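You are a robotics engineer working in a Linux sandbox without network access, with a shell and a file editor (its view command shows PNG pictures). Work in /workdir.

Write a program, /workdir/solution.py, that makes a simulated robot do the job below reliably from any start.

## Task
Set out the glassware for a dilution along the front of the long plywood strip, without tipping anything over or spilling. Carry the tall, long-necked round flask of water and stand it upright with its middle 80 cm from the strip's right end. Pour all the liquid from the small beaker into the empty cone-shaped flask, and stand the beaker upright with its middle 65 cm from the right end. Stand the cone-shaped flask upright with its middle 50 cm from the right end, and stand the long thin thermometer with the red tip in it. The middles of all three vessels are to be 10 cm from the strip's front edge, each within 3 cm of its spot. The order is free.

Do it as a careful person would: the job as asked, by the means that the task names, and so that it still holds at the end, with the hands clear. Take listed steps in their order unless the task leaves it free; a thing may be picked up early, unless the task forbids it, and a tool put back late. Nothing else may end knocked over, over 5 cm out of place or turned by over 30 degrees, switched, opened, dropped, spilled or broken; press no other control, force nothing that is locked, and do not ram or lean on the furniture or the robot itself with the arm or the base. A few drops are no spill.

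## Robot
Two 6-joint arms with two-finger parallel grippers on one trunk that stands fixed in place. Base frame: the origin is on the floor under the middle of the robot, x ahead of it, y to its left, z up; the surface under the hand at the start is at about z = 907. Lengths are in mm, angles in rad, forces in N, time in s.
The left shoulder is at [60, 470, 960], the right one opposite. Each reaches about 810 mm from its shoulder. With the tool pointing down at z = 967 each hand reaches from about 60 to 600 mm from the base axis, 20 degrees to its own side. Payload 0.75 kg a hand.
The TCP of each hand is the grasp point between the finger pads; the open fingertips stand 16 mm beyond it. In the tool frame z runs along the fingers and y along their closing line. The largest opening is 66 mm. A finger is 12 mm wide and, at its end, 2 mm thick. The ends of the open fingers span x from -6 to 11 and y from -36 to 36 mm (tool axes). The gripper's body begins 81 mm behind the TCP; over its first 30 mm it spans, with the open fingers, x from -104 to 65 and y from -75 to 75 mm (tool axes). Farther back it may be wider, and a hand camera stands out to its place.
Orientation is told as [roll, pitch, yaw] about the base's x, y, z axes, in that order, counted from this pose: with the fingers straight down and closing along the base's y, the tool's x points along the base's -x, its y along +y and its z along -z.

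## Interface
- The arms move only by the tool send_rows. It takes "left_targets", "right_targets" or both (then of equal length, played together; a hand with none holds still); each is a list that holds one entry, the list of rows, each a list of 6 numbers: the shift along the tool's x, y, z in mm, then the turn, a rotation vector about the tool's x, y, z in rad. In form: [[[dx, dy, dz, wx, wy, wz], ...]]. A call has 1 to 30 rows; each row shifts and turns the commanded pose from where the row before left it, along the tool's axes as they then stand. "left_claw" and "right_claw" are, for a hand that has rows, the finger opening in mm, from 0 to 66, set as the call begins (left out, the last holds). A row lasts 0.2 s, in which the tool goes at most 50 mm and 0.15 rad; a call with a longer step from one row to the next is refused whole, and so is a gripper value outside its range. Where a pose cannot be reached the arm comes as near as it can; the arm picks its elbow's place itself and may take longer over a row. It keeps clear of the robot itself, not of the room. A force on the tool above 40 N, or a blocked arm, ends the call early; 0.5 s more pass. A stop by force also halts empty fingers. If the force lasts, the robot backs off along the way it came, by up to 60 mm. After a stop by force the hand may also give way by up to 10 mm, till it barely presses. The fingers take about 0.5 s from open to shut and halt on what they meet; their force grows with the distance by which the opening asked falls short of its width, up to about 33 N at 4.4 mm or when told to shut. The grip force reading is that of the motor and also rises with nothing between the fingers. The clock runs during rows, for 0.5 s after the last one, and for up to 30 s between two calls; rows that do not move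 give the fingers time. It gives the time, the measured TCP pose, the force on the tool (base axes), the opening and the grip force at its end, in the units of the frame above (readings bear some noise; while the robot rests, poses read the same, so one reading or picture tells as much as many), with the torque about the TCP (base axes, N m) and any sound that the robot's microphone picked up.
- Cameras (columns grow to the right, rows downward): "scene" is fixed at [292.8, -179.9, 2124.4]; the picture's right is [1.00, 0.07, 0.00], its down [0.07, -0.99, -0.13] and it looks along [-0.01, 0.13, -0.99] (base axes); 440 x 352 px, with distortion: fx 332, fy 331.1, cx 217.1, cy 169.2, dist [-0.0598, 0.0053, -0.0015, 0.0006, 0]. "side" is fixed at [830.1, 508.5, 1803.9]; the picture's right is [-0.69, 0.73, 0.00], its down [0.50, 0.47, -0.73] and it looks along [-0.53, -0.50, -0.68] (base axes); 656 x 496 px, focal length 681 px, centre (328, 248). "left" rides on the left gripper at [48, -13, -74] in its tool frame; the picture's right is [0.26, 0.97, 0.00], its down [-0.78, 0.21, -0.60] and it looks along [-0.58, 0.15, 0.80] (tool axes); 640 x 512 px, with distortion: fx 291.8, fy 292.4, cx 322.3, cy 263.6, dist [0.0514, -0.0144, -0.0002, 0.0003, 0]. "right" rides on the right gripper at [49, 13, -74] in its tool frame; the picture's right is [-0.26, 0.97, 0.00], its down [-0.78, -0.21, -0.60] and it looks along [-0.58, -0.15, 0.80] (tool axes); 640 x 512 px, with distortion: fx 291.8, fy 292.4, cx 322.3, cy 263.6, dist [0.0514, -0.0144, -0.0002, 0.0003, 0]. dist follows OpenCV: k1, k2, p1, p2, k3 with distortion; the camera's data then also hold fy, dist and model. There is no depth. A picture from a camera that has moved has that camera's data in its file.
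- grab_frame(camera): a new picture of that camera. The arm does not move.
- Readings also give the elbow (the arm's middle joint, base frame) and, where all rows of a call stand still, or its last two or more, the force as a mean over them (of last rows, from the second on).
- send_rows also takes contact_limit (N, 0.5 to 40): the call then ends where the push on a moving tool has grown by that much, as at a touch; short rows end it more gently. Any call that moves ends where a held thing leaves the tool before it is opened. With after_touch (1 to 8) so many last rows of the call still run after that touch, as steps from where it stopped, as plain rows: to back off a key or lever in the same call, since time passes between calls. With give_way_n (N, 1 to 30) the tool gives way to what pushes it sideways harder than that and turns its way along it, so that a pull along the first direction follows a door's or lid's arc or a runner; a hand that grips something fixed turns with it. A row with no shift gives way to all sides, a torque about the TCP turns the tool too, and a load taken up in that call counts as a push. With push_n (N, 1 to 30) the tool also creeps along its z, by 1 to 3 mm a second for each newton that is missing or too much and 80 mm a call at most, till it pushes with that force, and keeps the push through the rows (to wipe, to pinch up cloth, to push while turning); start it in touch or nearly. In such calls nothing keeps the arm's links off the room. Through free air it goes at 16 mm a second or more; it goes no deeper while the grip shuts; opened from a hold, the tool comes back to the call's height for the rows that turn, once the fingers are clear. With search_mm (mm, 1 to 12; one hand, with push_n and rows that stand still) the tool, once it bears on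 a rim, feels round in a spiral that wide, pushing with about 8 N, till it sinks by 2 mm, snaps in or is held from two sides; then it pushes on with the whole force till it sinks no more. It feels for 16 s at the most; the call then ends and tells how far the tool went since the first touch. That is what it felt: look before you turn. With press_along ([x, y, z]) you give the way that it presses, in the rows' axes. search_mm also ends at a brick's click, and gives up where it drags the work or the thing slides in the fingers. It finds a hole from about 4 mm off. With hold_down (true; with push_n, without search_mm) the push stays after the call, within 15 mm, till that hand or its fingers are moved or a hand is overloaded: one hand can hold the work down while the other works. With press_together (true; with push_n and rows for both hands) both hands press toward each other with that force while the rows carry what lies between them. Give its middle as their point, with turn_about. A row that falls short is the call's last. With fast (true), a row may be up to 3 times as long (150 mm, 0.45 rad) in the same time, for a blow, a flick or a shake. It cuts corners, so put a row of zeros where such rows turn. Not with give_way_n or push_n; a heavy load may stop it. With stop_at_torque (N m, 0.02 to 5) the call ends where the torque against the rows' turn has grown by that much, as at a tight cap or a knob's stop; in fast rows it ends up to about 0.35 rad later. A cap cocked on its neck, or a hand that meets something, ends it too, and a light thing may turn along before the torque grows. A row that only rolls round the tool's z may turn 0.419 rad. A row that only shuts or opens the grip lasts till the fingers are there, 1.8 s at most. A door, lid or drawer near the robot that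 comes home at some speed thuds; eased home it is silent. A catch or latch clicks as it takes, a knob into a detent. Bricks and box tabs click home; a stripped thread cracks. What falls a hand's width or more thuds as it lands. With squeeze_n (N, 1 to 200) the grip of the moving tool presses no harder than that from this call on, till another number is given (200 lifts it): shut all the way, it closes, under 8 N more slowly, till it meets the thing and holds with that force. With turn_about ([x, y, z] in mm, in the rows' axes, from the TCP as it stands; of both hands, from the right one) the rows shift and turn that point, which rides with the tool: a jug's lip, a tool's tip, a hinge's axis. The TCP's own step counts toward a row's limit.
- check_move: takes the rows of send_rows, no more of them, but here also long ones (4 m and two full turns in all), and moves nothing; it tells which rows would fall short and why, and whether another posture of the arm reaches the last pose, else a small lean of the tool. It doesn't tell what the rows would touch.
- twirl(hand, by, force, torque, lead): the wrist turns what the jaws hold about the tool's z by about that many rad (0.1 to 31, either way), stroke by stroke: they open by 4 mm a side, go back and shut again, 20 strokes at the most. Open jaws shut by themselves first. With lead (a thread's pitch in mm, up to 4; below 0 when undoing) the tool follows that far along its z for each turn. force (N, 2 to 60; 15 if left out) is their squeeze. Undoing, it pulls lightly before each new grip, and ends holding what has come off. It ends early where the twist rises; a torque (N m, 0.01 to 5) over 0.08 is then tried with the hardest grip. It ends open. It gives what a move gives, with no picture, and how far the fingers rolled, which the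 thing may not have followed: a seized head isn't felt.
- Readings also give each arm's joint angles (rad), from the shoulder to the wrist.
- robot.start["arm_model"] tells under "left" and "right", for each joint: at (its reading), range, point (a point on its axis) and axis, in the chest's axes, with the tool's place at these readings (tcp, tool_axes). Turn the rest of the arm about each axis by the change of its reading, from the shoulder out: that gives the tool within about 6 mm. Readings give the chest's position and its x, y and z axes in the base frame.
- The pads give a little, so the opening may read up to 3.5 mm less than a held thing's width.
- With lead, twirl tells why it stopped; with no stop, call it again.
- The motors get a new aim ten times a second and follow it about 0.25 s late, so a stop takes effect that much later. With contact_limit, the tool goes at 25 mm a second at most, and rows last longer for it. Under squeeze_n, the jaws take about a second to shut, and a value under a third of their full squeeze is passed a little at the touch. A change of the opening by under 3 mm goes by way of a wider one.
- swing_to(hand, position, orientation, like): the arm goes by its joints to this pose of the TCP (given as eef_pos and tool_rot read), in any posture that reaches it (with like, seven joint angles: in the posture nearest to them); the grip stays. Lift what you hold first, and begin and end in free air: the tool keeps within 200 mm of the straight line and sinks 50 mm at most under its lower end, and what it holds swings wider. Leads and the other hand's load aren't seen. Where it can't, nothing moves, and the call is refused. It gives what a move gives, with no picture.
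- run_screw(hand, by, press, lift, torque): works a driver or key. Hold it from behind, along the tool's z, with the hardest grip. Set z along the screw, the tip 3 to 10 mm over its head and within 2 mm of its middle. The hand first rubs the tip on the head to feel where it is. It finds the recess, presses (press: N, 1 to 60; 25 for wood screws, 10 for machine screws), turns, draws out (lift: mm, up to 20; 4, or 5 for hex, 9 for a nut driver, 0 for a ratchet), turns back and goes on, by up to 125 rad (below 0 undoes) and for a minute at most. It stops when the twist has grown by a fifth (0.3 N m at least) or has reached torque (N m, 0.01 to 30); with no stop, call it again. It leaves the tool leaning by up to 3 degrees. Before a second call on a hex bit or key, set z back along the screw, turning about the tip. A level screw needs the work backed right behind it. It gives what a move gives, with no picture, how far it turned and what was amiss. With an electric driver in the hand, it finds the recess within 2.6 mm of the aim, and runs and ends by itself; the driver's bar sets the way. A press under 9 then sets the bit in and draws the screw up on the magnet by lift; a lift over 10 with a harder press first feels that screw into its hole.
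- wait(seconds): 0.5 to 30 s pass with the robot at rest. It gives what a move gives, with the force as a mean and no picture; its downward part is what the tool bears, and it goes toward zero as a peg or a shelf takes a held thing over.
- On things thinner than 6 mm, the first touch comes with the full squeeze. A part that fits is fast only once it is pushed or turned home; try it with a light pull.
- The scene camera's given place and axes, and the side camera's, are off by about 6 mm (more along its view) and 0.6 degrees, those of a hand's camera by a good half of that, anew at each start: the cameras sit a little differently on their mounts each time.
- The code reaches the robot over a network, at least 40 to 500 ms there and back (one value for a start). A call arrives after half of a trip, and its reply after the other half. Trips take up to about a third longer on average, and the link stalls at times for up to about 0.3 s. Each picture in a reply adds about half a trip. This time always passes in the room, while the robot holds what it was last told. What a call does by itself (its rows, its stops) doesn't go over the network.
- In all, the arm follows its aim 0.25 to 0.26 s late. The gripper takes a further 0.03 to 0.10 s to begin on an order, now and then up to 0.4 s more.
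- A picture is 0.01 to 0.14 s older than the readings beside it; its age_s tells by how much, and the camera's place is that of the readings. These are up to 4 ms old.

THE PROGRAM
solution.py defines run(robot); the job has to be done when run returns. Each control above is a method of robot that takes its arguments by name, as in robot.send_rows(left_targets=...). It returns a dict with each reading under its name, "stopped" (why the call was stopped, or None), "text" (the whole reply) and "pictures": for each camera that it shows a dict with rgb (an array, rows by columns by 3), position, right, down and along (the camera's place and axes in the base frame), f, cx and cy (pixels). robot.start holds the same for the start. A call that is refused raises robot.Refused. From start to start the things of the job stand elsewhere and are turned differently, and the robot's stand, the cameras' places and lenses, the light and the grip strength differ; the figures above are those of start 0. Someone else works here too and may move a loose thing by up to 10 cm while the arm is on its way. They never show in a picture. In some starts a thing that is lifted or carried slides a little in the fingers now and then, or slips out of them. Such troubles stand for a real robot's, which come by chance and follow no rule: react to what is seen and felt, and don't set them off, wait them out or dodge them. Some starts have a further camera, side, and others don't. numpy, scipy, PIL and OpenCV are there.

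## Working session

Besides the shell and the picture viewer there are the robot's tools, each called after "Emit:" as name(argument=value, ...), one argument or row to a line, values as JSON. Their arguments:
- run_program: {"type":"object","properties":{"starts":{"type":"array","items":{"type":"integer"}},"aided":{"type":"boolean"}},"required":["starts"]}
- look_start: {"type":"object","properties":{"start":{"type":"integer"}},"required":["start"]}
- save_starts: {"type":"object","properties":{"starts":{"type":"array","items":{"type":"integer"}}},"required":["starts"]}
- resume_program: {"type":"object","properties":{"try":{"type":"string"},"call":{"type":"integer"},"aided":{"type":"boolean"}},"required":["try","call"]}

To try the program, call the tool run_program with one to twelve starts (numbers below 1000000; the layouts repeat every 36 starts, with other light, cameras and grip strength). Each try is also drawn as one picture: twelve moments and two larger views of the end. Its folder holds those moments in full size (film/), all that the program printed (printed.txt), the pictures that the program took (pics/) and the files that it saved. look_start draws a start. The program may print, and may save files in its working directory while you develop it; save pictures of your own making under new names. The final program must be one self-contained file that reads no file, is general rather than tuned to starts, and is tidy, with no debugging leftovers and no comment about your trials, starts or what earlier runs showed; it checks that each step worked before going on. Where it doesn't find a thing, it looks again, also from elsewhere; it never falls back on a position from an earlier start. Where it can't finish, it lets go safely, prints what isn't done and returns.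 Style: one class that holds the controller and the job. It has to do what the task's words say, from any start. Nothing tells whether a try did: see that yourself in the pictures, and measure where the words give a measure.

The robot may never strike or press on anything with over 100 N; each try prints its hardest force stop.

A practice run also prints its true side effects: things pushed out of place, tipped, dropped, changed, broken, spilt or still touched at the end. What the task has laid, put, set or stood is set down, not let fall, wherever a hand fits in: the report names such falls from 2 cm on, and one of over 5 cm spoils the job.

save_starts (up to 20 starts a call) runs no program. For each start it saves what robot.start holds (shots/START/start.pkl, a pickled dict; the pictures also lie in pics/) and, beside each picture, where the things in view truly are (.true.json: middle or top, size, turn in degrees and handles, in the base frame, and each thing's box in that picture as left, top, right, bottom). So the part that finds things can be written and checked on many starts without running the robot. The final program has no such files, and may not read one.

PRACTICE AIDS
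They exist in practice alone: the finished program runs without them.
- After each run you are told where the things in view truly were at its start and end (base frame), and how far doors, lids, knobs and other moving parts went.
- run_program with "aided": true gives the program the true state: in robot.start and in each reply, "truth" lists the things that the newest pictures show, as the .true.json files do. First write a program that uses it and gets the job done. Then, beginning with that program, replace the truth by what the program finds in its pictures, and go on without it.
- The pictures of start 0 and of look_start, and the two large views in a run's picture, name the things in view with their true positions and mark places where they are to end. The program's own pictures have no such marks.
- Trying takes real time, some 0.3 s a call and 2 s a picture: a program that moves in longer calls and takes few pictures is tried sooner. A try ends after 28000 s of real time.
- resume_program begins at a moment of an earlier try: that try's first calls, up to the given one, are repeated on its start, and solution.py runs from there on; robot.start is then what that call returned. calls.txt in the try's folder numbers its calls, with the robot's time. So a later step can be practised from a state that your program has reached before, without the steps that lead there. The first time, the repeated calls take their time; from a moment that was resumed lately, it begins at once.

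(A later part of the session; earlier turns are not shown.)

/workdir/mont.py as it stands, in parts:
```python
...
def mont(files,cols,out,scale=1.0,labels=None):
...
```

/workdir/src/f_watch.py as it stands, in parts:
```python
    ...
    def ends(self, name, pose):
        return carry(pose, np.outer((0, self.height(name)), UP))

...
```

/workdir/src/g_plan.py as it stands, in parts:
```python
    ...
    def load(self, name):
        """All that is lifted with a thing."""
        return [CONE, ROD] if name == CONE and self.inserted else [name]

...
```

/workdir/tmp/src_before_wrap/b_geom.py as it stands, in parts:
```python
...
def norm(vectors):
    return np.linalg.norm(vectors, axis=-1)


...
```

Emit:
run_program(
  starts=[108,109,110,111,112,113,114,115,116,117,118,119],
  aided=false,
)

```text
start 108: the program ran to its end; ended at 292 s after 220 calls; force stops 0; side effects: none; picture: runs/017_start108/film.png
truly, at the start (base frame, mm): small beaker middle [478.0, 29.0, 944.0], turned -59.0 degrees; conical flask middle [371.0, -74.0, 979.0], turned 88.0 degrees; plywood front strip top [371.0, 65.0, 907.0], turned -90.0 degrees; measuring flask middle [354.0, 334.0, 1012.0], turned -52.0 degrees; lab thermometer middle [395.0, -349.0, 912.0], turned 87.0 degrees; white data connector middle [514.0, -468.0, 910.0], turned -85.0 degrees; paper label middle [651.0, 455.0, 921.0], turned -90.0 degrees
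truly, at the end (base frame, mm): small beaker middle [339.0, 74.0, 944.0], turned -96.0 degrees; conical flask middle [340.0, -73.0, 979.0], turned 96.0 degrees; plywood front strip top [371.0, 65.0, 907.0], turned -90.0 degrees; measuring flask middle [339.0, 224.0, 1012.0], turned -75.0 degrees; lab thermometer middle [350.0, -69.0, 1061.0], turned 32.0 degrees; white data connector middle [514.0, -468.0, 910.0], turned -85.0 degrees; paper label middle [651.0, 455.0, 921.0], turned -90.0 degrees
truly, parts that move: hotplate power switch turns from -12 (shut) to 12 (open) degrees: 12 at the start, 12 to 12 on the way, 12 at the end; stir knob turns from 0 (shut) to 270 (open) degrees: 0 at the start, 0 to 0 on the way, 0 at the end; heat knob turns from 0 (shut) to 270 (open) degrees: 0 at the start, 0 to 0 on the way, 0 at the end; clamp jaw turns from -3 (shut) to 25 (open) degrees: -0.8 at the start, -0.8 to -0.8 on the way, -0.8 at the end
The glassware is set out.

start 109: the program ran to its end; ended at 312 s after 235 calls; force stops 0; side effects: none; picture: runs/017_start109/film.png
truly, at the start (base frame, mm): small beaker middle [369.0, 8.0, 944.0], turned 66.0 degrees; conical flask middle [507.0, -179.0, 979.0], turned 61.0 degrees; plywood front strip top [421.0, 15.0, 907.0], turned -90.0 degrees; measuring flask middle [357.0, 329.0, 1012.0], turned -115.0 degrees; lab thermometer middle [406.0, -404.0, 912.0], turned -155.0 degrees; white data connector middle [564.0, -518.0, 910.0], turned -85.0 degrees
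truly, at the end (base frame, mm): small beaker middle [388.0, 27.0, 944.0], turned 51.0 degrees; conical flask middle [390.0, -121.0, 979.0], turned 76.0 degrees; plywood front strip top [421.0, 15.0, 907.0], turned -90.0 degrees; measuring flask middle [386.0, 178.0, 1012.0], turned -138.0 degrees; lab thermometer middle [379.0, -120.0, 1060.0], turned 172.0 degrees; white data connector middle [564.0, -518.0, 910.0], turned -85.0 degrees
truly, parts that move: hotplate power switch turns from -12 (shut) to 12 (open) degrees: 12 at the start, 12 to 12 on the way, 12 at the end; stir knob turns from 0 (shut) to 270 (open) degrees: 0 at the start, 0 to 0 on the way, 0 at the end; heat knob turns from 0 (shut) to 270 (open) degrees: 0 at the start, 0 to 0 on the way, 0 at the end
The glassware is set out.

start 110: the program ran to its end; ended at 454 s after 269 calls; force stops 0; side effects: none; picture: runs/017_start110/film.png
truly, at the start (base frame, mm): small beaker middle [372.0, 42.0, 944.0], turned 38.0 degrees; conical flask middle [422.0, -124.0, 979.0], turned 87.0 degrees; plywood front strip top [371.0, 65.0, 907.0], turned -90.0 degrees; measuring flask middle [309.0, 373.0, 1012.0], turned -155.0 degrees; lab thermometer middle [436.0, -368.0, 912.0], turned -94.0 degrees; white data connector middle [514.0, -468.0, 910.0], turned -85.0 degrees; paper label middle [651.0, 455.0, 921.0], turned -90.0 degrees
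truly, at the end (base frame, mm): small beaker middle [343.0, 79.0, 944.0], turned 37.0 degrees; conical flask middle [342.0, -73.0, 979.0], turned 103.0 degrees; plywood front strip top [371.0, 65.0, 907.0], turned -90.0 degrees; measuring flask middle [339.0, 227.0, 1012.0], turned -170.0 degrees; lab thermometer middle [332.0, -69.0, 1061.0], turned 152.0 degrees; white data connector middle [514.0, -468.0, 910.0], turned -85.0 degrees; paper label middle [651.0, 455.0, 921.0], turned -90.0 degrees
truly, parts that move: stir knob turns from 0 (shut) to 270 (open) degrees: 0 at the start, 0 to 0 on the way, 0 at the end; heat knob turns from 0 (shut) to 270 (open) degrees: 0 at the start, 0 to 0 on the way, 0 at the end; hotplate power switch turns from -12 (shut) to 12 (open) degrees: 12 at the start, 12 to 12 on the way, 12 at the end; clamp jaw turns from -3 (shut) to 25 (open) degrees: -0.8 at the start, -0.8 to -0.8 on the way, -0.8 at the end
The glassware is set out.

start 111: the program ran to its end; ended at 325 s after 229 calls; force stops 0; side effects: none; picture: runs/017_start111/film.png
truly, at the start (base frame, mm): small beaker middle [435.0, 62.0, 944.0], turned -15.0 degrees; conical flask middle [505.0, -103.0, 979.0], turned -56.0 degrees; plywood front strip top [421.0, 65.0, 907.0], turned -90.0 degrees; measuring flask middle [534.0, 425.0, 1012.0], turned -2.0 degrees; lab thermometer middle [413.0, -299.0, 912.0], turned 134.0 degrees; white data connector middle [564.0, -468.0, 910.0], turned -85.0 degrees
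truly, at the end (base frame, mm): small beaker middle [388.0, 77.0, 944.0], turned -56.0 degrees; conical flask middle [390.0, -70.0, 979.0], turned -51.0 degrees; plywood front strip top [421.0, 65.0, 907.0], turned -90.0 degrees; measuring flask middle [388.0, 228.0, 1012.0], turned -34.0 degrees; lab thermometer middle [396.0, -79.0, 1061.0], turned -53.0 degrees; white data connector middle [564.0, -468.0, 910.0], turned -85.0 degrees
truly, parts that move: hotplate power switch turns from -12 (shut) to 12 (open) degrees: 12 at the start, 12 to 12 on the way, 12 at the end; stir knob turns from 0 (shut) to 270 (open) degrees: 0 at the start, 0 to 0 on the way, 0 at the end; heat knob turns from 0 (shut) to 270 (open) degrees: 0 at the start, 0 to 0 on the way, 0 at the end; vial drawer of the chromatograph slides from 0 (shut) to 110 (open) mm: 0 at the start, 0 to 0 on the way, 0 at the end; clamp jaw turns from -3 (shut) to 25 (open) degrees: -0.8 at the start, -0.8 to -0.8 on the way, -0.8 at the end; chromatograph power switch turns from -12 (shut) to 12 (open) degrees: 12 at the start, 12 to 12 on the way, 12 at the end
The glassware is set out.

start 112: the program ran to its end; ended at 357 s after 261 calls; force stops 0; side effects: none; picture: runs/017_start112/film.png
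truly, at the start (base frame, mm): small beaker middle [394.0, -48.0, 944.0], turned 161.0 degrees; conical flask middle [325.0, -194.0, 979.0], turned 63.0 degrees; plywood front strip top [371.0, 15.0, 907.0], turned -90.0 degrees; measuring flask middle [326.0, 232.0, 1012.0], turned 35.0 degrees; lab thermometer middle [389.0, -419.0, 912.0], turned 105.0 degrees; white data connector middle [514.0, -518.0, 910.0], turned -85.0 degrees; paper label middle [651.0, 405.0, 921.0], turned -90.0 degrees
truly, at the end (base frame, mm): small beaker middle [342.0, 28.0, 944.0], turned 156.0 degrees; conical flask middle [340.0, -121.0, 979.0], turned 65.0 degrees; plywood front strip top [371.0, 15.0, 907.0], turned -90.0 degrees; measuring flask middle [338.0, 180.0, 1012.0], turned 28.0 degrees; lab thermometer middle [340.0, -132.0, 1060.0], turned -94.0 degrees; white data connector middle [514.0, -518.0, 910.0], turned -85.0 degrees; paper label middle [651.0, 405.0, 921.0], turned -90.0 degrees
truly, parts that move: stir knob turns from 0 (shut) to 270 (open) degrees: 0 at the start, 0 to 0 on the way, 0 at the end; heat knob turns from 0 (shut) to 270 (open) degrees: 0 at the start, 0 to 0 on the way, 0 at the end; hotplate power switch turns from -12 (shut) to 12 (open) degrees: 12 at the start, 12 to 12 on the way, 12 at the end; clamp jaw turns from -3 (shut) to 25 (open) degrees: -0.8 at the start, -0.8 to -0.8 on the way, -0.8 at the end
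The glassware is set out.

start 113: the program ran to its end; ended at 346 s after 268 calls; force stops 0; side effects: none; picture: runs/017_start113/film.png
truly, at the start (base frame, mm): small beaker middle [420.0, 34.0, 944.0], turned 102.0 degrees; conical flask middle [419.0, -80.0, 979.0], turned -155.0 degrees; plywood front strip top [421.0, 115.0, 907.0], turned -90.0 degrees; measuring flask middle [361.0, 312.0, 1012.0], turned 7.0 degrees; lab thermometer middle [398.0, -295.0, 912.0], turned -62.0 degrees; white data connector middle [564.0, -418.0, 910.0], turned -85.0 degrees
truly, at the end (base frame, mm): small beaker middle [398.0, 123.0, 944.0], turned 89.0 degrees; conical flask middle [387.0, -26.0, 979.0], turned -142.0 degrees; plywood front strip top [421.0, 115.0, 907.0], turned -90.0 degrees; measuring flask middle [389.0, 275.0, 1012.0], turned -1.0 degrees; lab thermometer middle [376.0, -27.0, 1060.0], turned 174.0 degrees; white data connector middle [564.0, -418.0, 910.0], turned -85.0 degrees
truly, parts that move: hotplate power switch turns from -12 (shut) to 12 (open) degrees: 12 at the start, 12 to 12 on the way, 12 at the end; stir knob turns from 0 (shut) to 270 (open) degrees: 0 at the start, 0 to 0 on the way, 0 at the end; heat knob turns from 0 (shut) to 270 (open) degrees: 0 at the start, 0 to 0 on the way, 0 at the end
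Setback: the beaker has slid in the fingers
The glassware is set out.

start 114: the program ran to its end; ended at 333 s after 256 calls; force stops 0; side effects: none; picture: runs/017_start114/film.png
truly, at the start (base frame, mm): small beaker middle [331.0, 68.0, 944.0], turned 165.0 degrees; conical flask middle [429.0, -3.0, 979.0], turned -104.0 degrees; plywood front strip top [371.0, 115.0, 907.0], turned -90.0 degrees; measuring flask middle [446.0, 226.0, 1012.0], turned 163.0 degrees; lab thermometer middle [311.0, -260.0, 912.0], turned 85.0 degrees; white data connector middle [514.0, -418.0, 910.0], turned -85.0 degrees; paper label middle [651.0, 505.0, 921.0], turned -90.0 degrees
truly, at the end (base frame, mm): small beaker middle [342.0, 127.0, 944.0], turned 153.0 degrees; conical flask middle [340.0, -23.0, 979.0], turned -96.0 degrees; plywood front strip top [371.0, 115.0, 907.0], turned -90.0 degrees; measuring flask middle [337.0, 275.0, 1012.0], turned 158.0 degrees; lab thermometer middle [329.0, -21.0, 1060.0], turned 164.0 degrees; white data connector middle [514.0, -418.0, 910.0], turned -85.0 degrees; paper label middle [651.0, 505.0, 921.0], turned -90.0 degrees
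truly, parts that move: hotplate power switch turns from -12 (shut) to 12 (open) degrees: 12 at the start, 12 to 12 on the way, 12 at the end; stir knob turns from 0 (shut) to 270 (open) degrees: 0 at the start, 0 to 0 on the way, 0 at the end; heat knob turns from 0 (shut) to 270 (open) degrees: 0 at the start, 0 to 0 on the way, 0 at the end; clamp jaw turns from -3 (shut) to 25 (open) degrees: -0.8 at the start, -0.8 to -0.8 on the way, -0.8 at the end
Setback: the beaker has slid in the fingers
Setback: the beaker hangs too low in the fingers to pour from it
The glassware is set out.

start 115: the program ran to its end; ended at 279 s after 236 calls; force stops 0; side effects: none; picture: runs/017_start115/film.png
truly, at the start (base frame, mm): small beaker middle [499.0, 153.0, 944.0], turned -51.0 degrees; conical flask middle [420.0, -74.0, 979.0], turned 104.0 degrees; plywood front strip top [421.0, 115.0, 907.0], turned -90.0 degrees; measuring flask middle [529.0, 326.0, 1012.0], turned -94.0 degrees; lab thermometer middle [526.0, -161.0, 912.0], turned -97.0 degrees; white data connector middle [564.0, -418.0, 910.0], turned -85.0 degrees
truly, at the end (base frame, mm): small beaker middle [390.0, 125.0, 944.0], turned -91.0 degrees; conical flask middle [389.0, -22.0, 979.0], turned 116.0 degrees; plywood front strip top [421.0, 115.0, 907.0], turned -90.0 degrees; measuring flask middle [391.0, 276.0, 1012.0], turned -113.0 degrees; lab thermometer middle [378.0, -25.0, 1061.0], turned -161.0 degrees; white data connector middle [564.0, -418.0, 910.0], turned -85.0 degrees
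truly, parts that move: hotplate power switch turns from -12 (shut) to 12 (open) degrees: 12 at the start, 12 to 12 on the way, 12 at the end; stir knob turns from 0 (shut) to 270 (open) degrees: 0 at the start, 0 to 0 on the way, 0 at the end; heat knob turns from 0 (shut) to 270 (open) degrees: 0 at the start, 0 to 0 on the way, 0 at the end
The glassware is set out.

start 116: the program ran to its end; ended at 286 s after 237 calls; force stops 0; side effects: none; picture: runs/017_start116/film.png
truly, at the start (base frame, mm): small beaker middle [485.0, 1.0, 944.0], turned 82.0 degrees; conical flask middle [559.0, -130.0, 979.0], turned 8.0 degrees; plywood front strip top [471.0, 65.0, 907.0], turned -90.0 degrees; measuring flask middle [592.0, 322.0, 1012.0], turned 142.0 degrees; lab thermometer middle [496.0, -347.0, 912.0], turned 68.0 degrees; white data connector middle [614.0, -468.0, 910.0], turned -85.0 degrees
truly, at the end (base frame, mm): small beaker middle [439.0, 76.0, 944.0], turned 88.0 degrees; conical flask middle [439.0, -74.0, 979.0], turned 23.0 degrees; plywood front strip top [471.0, 65.0, 907.0], turned -90.0 degrees; measuring flask middle [437.0, 226.0, 1012.0], turned 118.0 degrees; lab thermometer middle [443.0, -84.0, 1061.0], turned -80.0 degrees; white data connector middle [614.0, -468.0, 910.0], turned -85.0 degrees
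truly, parts that move: hotplate power switch turns from -12 (shut) to 12 (open) degrees: 12 at the start, 12 to 12 on the way, 12 at the end; heat knob turns from 0 (shut) to 270 (open) degrees: 0 at the start, 0 to 0 on the way, 0 at the end; stir knob turns from 0 (shut) to 270 (open) degrees: 0 at the start, 0 to 0 on the way, 0 at the end; clamp jaw turns from -3 (shut) to 25 (open) degrees: -0.8 at the start, -0.8 to -0.8 on the way, -0.8 at the end
Setback: the beaker has slid in the fingers
The glassware is set out.

start 117: the program ran to its end; ended at 323 s after 267 calls; force stops 0; side effects: none; picture: runs/017_start117/film.png
truly, at the start (base frame, mm): small beaker middle [494.0, 17.0, 944.0], turned 62.0 degrees; conical flask middle [354.0, -82.0, 979.0], turned -18.0 degrees; plywood front strip top [371.0, 65.0, 907.0], turned -90.0 degrees; measuring flask middle [312.0, 276.0, 1012.0], turned 175.0 degrees; lab thermometer middle [390.0, -349.0, 912.0], turned -87.0 degrees; white data connector middle [514.0, -468.0, 910.0], turned -85.0 degrees; paper label middle [651.0, 455.0, 921.0], turned -90.0 degrees
truly, at the end (base frame, mm): small beaker middle [340.0, 76.0, 944.0], turned 77.0 degrees; conical flask middle [338.0, -73.0, 979.0], turned -11.0 degrees; plywood front strip top [371.0, 65.0, 907.0], turned -90.0 degrees; measuring flask middle [336.0, 227.0, 1012.0], turned 177.0 degrees; lab thermometer middle [328.0, -69.0, 1061.0], turned 164.0 degrees; white data connector middle [514.0, -468.0, 910.0], turned -85.0 degrees; paper label middle [651.0, 455.0, 921.0], turned -90.0 degrees
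truly, parts that move: hotplate power switch turns from -12 (shut) to 12 (open) degrees: 12 at the start, 12 to 12 on the way, 12 at the end; stir knob turns from 0 (shut) to 270 (open) degrees: 0 at the start, 0 to 0 on the way, 0 at the end; heat knob turns from 0 (shut) to 270 (open) degrees: 0 at the start, 0 to 0 on the way, 0 at the end
The glassware is set out.

start 118: the program ran to its end; ended at 373 s after 233 calls; force stops 0; side effects: none; picture: runs/017_start118/film.png
truly, at the start (base frame, mm): small beaker middle [492.0, -47.0, 944.0], turned -147.0 degrees; conical flask middle [529.0, -256.0, 979.0], turned 51.0 degrees; plywood front strip top [421.0, 15.0, 907.0], turned -90.0 degrees; measuring flask middle [476.0, 263.0, 1012.0], turned -66.0 degrees; lab thermometer middle [369.0, -369.0, 912.0], turned -69.0 degrees; white data connector middle [564.0, -518.0, 910.0], turned -85.0 degrees
truly, at the end (base frame, mm): small beaker middle [389.0, 29.0, 944.0], turned -147.0 degrees; conical flask middle [390.0, -122.0, 979.0], turned 75.0 degrees; plywood front strip top [421.0, 15.0, 907.0], turned -90.0 degrees; measuring flask middle [389.0, 177.0, 1012.0], turned -88.0 degrees; lab thermometer middle [388.0, -112.0, 1061.0], turned 98.0 degrees; white data connector middle [564.0, -518.0, 910.0], turned -85.0 degrees
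truly, parts that move: hotplate power switch turns from -12 (shut) to 12 (open) degrees: 12 at the start, 12 to 12 on the way, 12 at the end; heat knob turns from 0 (shut) to 270 (open) degrees: 0 at the start, 0 to 0 on the way, 0 at the end; stir knob turns from 0 (shut) to 270 (open) degrees: 0 at the start, 0 to 0 on the way, 0 at the end
The glassware is set out.

start 119: the program ran to its end; ended at 328 s after 257 calls; force stops 0; side effects: none; picture: runs/017_start119/film.png
truly, at the start (base frame, mm): small beaker middle [453.0, 83.0, 944.0], turned -153.0 degrees; conical flask middle [434.0, -99.0, 979.0], turned -153.0 degrees; plywood front strip top [421.0, 65.0, 907.0], turned -90.0 degrees; measuring flask middle [342.0, 318.0, 1012.0], turned 19.0 degrees; lab thermometer middle [452.0, -356.0, 912.0], turned 63.0 degrees; white data connector middle [564.0, -468.0, 910.0], turned -85.0 degrees
truly, at the end (base frame, mm): small beaker middle [390.0, 75.0, 944.0], turned -132.0 degrees; conical flask middle [386.0, -73.0, 979.0], turned -150.0 degrees; plywood front strip top [421.0, 65.0, 907.0], turned -90.0 degrees; measuring flask middle [386.0, 224.0, 1012.0], turned 11.0 degrees; lab thermometer middle [390.0, -63.0, 1060.0], turned 70.0 degrees; white data connector middle [564.0, -468.0, 910.0], turned -85.0 degrees
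truly, parts that move: hotplate power switch turns from -12 (shut) to 12 (open) degrees: 12 at the start, 12 to 12 on the way, 12 at the end; stir knob turns from 0 (shut) to 270 (open) degrees: 0 at the start, 0 to 0 on the way, 0 at the end; heat knob turns from 0 (shut) to 270 (open) degrees: 0 at the start, 0 to 0 on the way, 0 at the end
The glassware is set out.
```

```bash
cd /workdir && ls runs/017_start108 runs/017_start108/film && ls runs/017_start108/pics | tail -12 && cat runs/017_start108/printed.txt | tail -5; cat mont.py; cat pours.py
```

```text
runs/017_start108:
calls.txt
film
film.png
pics
printed.txt
solution.py

runs/017_start108/film:
00_0s.png
01_23s.png
02_67s.png
03_92s.png
04_110s.png
05_124s.png
06_149s.png
07_171s.png
08_197s.png
09_232s.png
10_268s.png
11_292s.png
233_left.json
233_left.png
234_side.json
234_side.png
240_scene.json
240_scene.png
241_right.json
241_right.png
242_left.json
242_left.png
243_side.json
243_side.png
The glassware is set out.
import sys,cv2,numpy as np
def mont(files,cols,out,scale=1.0,labels=None):
    ims=[cv2.imread(f) if isinstance(f,str) else f for f in files]
    ims=[cv2.resize(i,None,fx=scale,fy=scale,interpolation=cv2.INTER_AREA if scale<1 else cv2.INTER_CUBIC) for i in ims]
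    h=max(i.shape[0] for i in ims);w=max(i.shape[1] for i in ims)
    rows=(len(ims)+cols-1)//cols
    M=np.zeros((rows*h,cols*w,3),np.uint8)
    for k,i in enumerate(ims):
        r,c=divmod(k,cols);M[r*h:r*h+i.shape[0],c*w:c*w+i.shape[1]]=i
        if labels: cv2.putText(M,str(labels[k]),(c*w+4,r*h+16),0,0.55,(0,0,255),2)
    cv2.imwrite(out,M)
if __name__=='__main__':
    mont(sys.argv[4:],int(sys.argv[2]),sys.argv[1],float(sys.argv[3]),[f.split('/')[-1][:-4] for f in sys.argv[4:]])
from off import *
ims=[]
for run in sys.argv[1:]:
    ex=pickle.load(open(run+'/cal.pkl','rb'))['extra'];c=[e['call'] for e in ex if e['what']=='tint']
    if not c: continue
    c=c[-1];c0=[e['call'] for e in ex if e['what']=='hold' and e['call']<c][-1]
    job,V,L=replay(run,set(range(c+12,c+75))|set(range(38)));state(job,run,c,L);p=job.place[CONE][:3,3];H=job.held
    tr=[]
    for k in range(c0,c):
        job.reading=[r for r in L[:k+1] if 't' in r][-1];B=job.tool(H.hand)@H.hold
        if k==c0:
            to=unit(B[:3,2]*[1,1,0]);le=np.cross(UP,to);le*=np.sign(le@job.tool(H.hand)[:3,2]);R=np.array([to,le,UP])
            T={}
            for r in L[c0-4:c0+1]: T.update({o['name']:o for o in r.get('truth',[])})
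            err=R@((T[TN[BEAKER]]['centre']-(B@[0,0,36.5,1])[:3])-(T[TN[CONE]]['centre']-p-72.5*UP))
        lip=(B@[0,0,72,1])[:3]+27.3*unit(-UP+B[2,2]*B[:3,2])
        if B[2,2]<.9: tr.append('%.0f:%s'%(np.arccos(B[2,2])/DEG,(R@(lip-p-145*UP)+err).round().astype(int)))
    print(run[9:],H.hand,err.round(),*tr[-3:-1])
    G=grid(np.arange(-130,130.),np.arange(-130,130.));P=p+G[...,1:]*to-G[...,:1]*le
    f=lambda v:np.log((v.rgb[...,2]+10.)/(v.rgb[...,1]+10.)).astype(np.float32)+np.log(v.rgb[...,0]+10.).astype(np.float32)
    def med(VV):
        S=[]
        for v in VV:
            px=job.project(v,P);ok=job.in_sight(v,P,px)
            if ok.mean()>.3 and v.lens[0,0]/norm(v.pose[:3,3]-p)>.25: a=sample(f(v),px);S.append(np.where(ok,a-np.median(a[ok]),np.nan))
        return np.nanmedian(S,0)
    d=np.nan_to_num(med([v for v in V if v.call>c])-med([v for v in V if v.call<38]))
    im=cv2.cvtColor(np.clip(200+600*d,0,255).astype(np.uint8),cv2.COLOR_GRAY2BGR);cv2.circle(im,(130,130),42,(0,0,255));cv2.putText(im,f'{run[9:]}',(3,14),0,.5,(255,0,255));ims.append(im)
mont(ims,5,'tmp/a.png')
```

View /workdir/runs/017_start113/film.png

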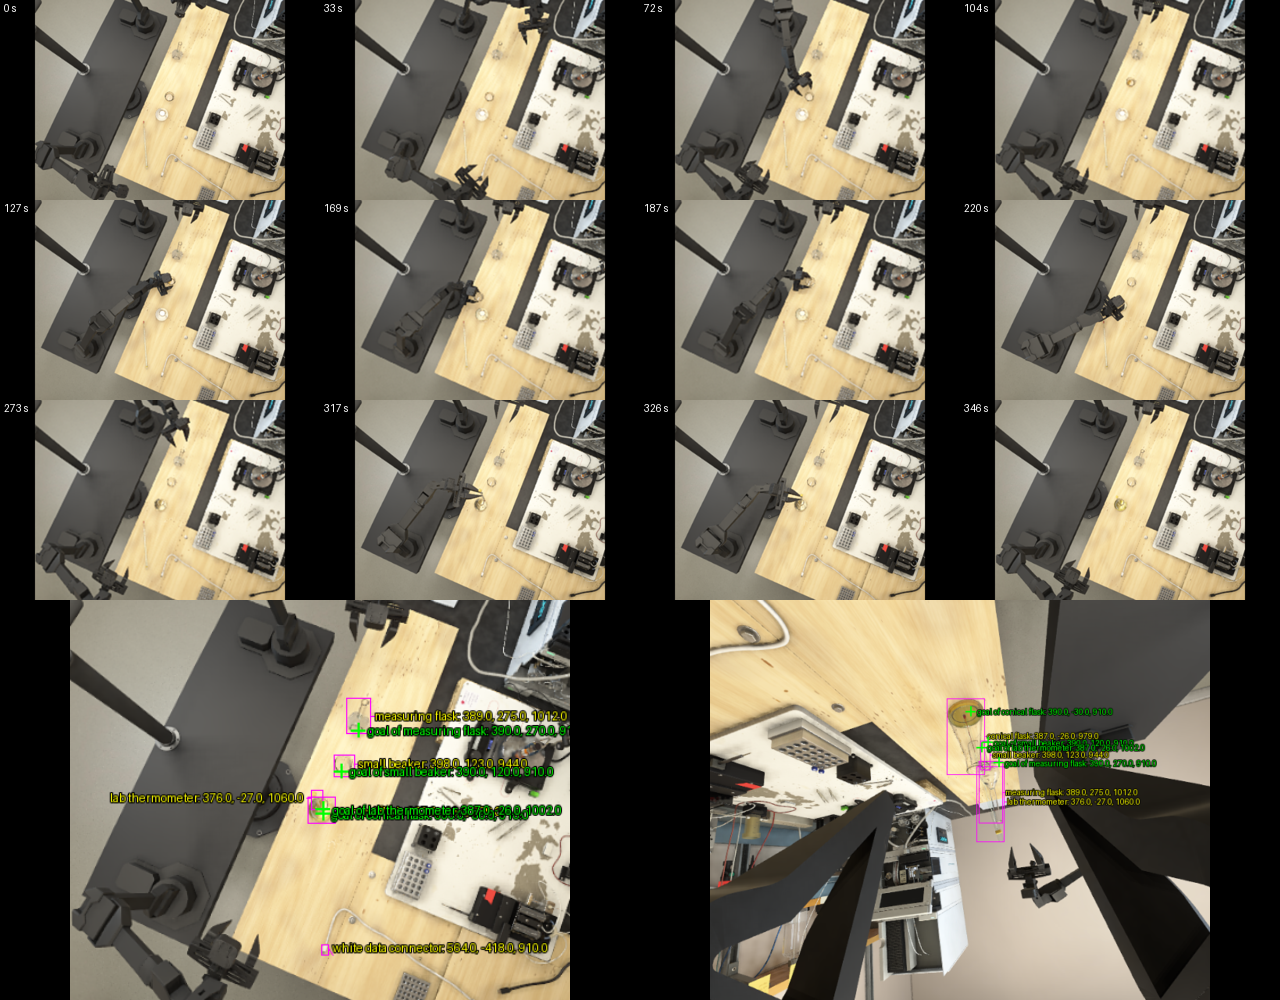

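```bash
cd /workdir && cat runs/017_start108/pics/243_side.json; echo; cat > ends.py <<'E'
# crops of the last pictures around the row of vessels:  ends.py out camera run:cx:cy ...
import sys,glob,json,cv2,numpy as np
from mont import mont
out,cam=sys.argv[1:3];ims=[];labs=[]
for a in sys.argv[3:]:
    run,cx,cy=a.split(':');cx,cy=float(cx),float(cy)
    d=glob.glob(f'runs/*_start{run}')[-1]
    f=sorted(glob.glob(f'{d}/pics/*_{cam}.png'))[-1];J=json.load(open(f[:-3]+'json'));im=cv2.imread(f)
    R=np.array([J['right'],J['down'],J['along']]);P=np.array(J['position'])
    K=np.array([[J['f'],0,J['cx']],[0,J.get('fy',J['f']),J['cy']],[0,0,1]]);D=np.array(J.get('dist',[0]*5),float)
    c=np.array([cx-33,cy-(60 if cam!='left' else 20),960]);z=(c-P)/np.linalg.norm(c-P);x=np.cross(z,[0,0,1]);x/=np.linalg.norm(x);y=np.cross(z,x)
    u,v=np.meshgrid(np.linspace(-170,170,420),np.linspace(-150,130,346))
    X=(c+u[...,None]*x+v[...,None]*y-P)@R.T
    px=cv2.projectPoints(X.reshape(-1,3),np.zeros(3),np.zeros(3),K,D)[0].reshape(u.shape+(2,)).astype(np.float32)
    ims.append(cv2.remap(im,px,None,cv2.INTER_CUBIC));labs.append(run)
mont(ims,4,out,1.0,labs)
E
A="108:371:65 109:421:15 110:371:65 111:421:65 112:371:15 113:421:115 114:371:115 115:421:115 116:471:65 117:371:65 118:421:15 119:421:65"
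python ends.py tmp/e_side.png side $A; python ends.py tmp/e_right.png right $A
python - <<'E'
import numpy as np
D={108:((371,65),(339,74),(340,-73),(339,224)),109:((421,15),(388,27),(390,-121),(386,178)),110:((371,65),(343,79),(342,-73),(339,227)),111:((421,65),(388,77),(390,-70),(388,228)),112:((371,15),(342,28),(340,-121),(338,180)),113:((421,115),(398,123),(387,-26),(389,275)),114:((371,115),(342,127),(340,-23),(337,275)),115:((421,115),(390,125),(389,-22),(391,276)),116:((471,65),(439,76),(439,-74),(437,226)),117:((371,65),(340,76),(338,-73),(336,227)),118:((421,15),(389,29),(390,-122),(389,177)),119:((421,65),(390,75),(386,-73),(386,224))}
for k,(c,b,co,r) in D.items():
    c=np.array(c);print(k,[round(float(np.linalg.norm(np.array(p)-c-o))) for p,o in ((b,(-31,5)),(co,(-31,-145)),(r,(-31,155)))])
E
```

```text
{"position": [987.0, -657.6, 2104.9], "right": [0.65, 0.7599, 0.0], "down": [0.5856, -0.5009, -0.6373], "along": [-0.4843, 0.4142, -0.7706], "f": 681.4, "cx": 328.0, "cy": 248.0, "age_s": 0.136}
108 [4, 7, 4]
109 [7, 9, 9]
110 [9, 7, 7]
111 [7, 10, 8]
112 [8, 9, 10]
113 [9, 5, 5]
114 [7, 7, 6]
115 [5, 8, 6]
116 [6, 6, 7]
117 [6, 7, 8]
118 [9, 8, 7]
119 [5, 8, 6]
```

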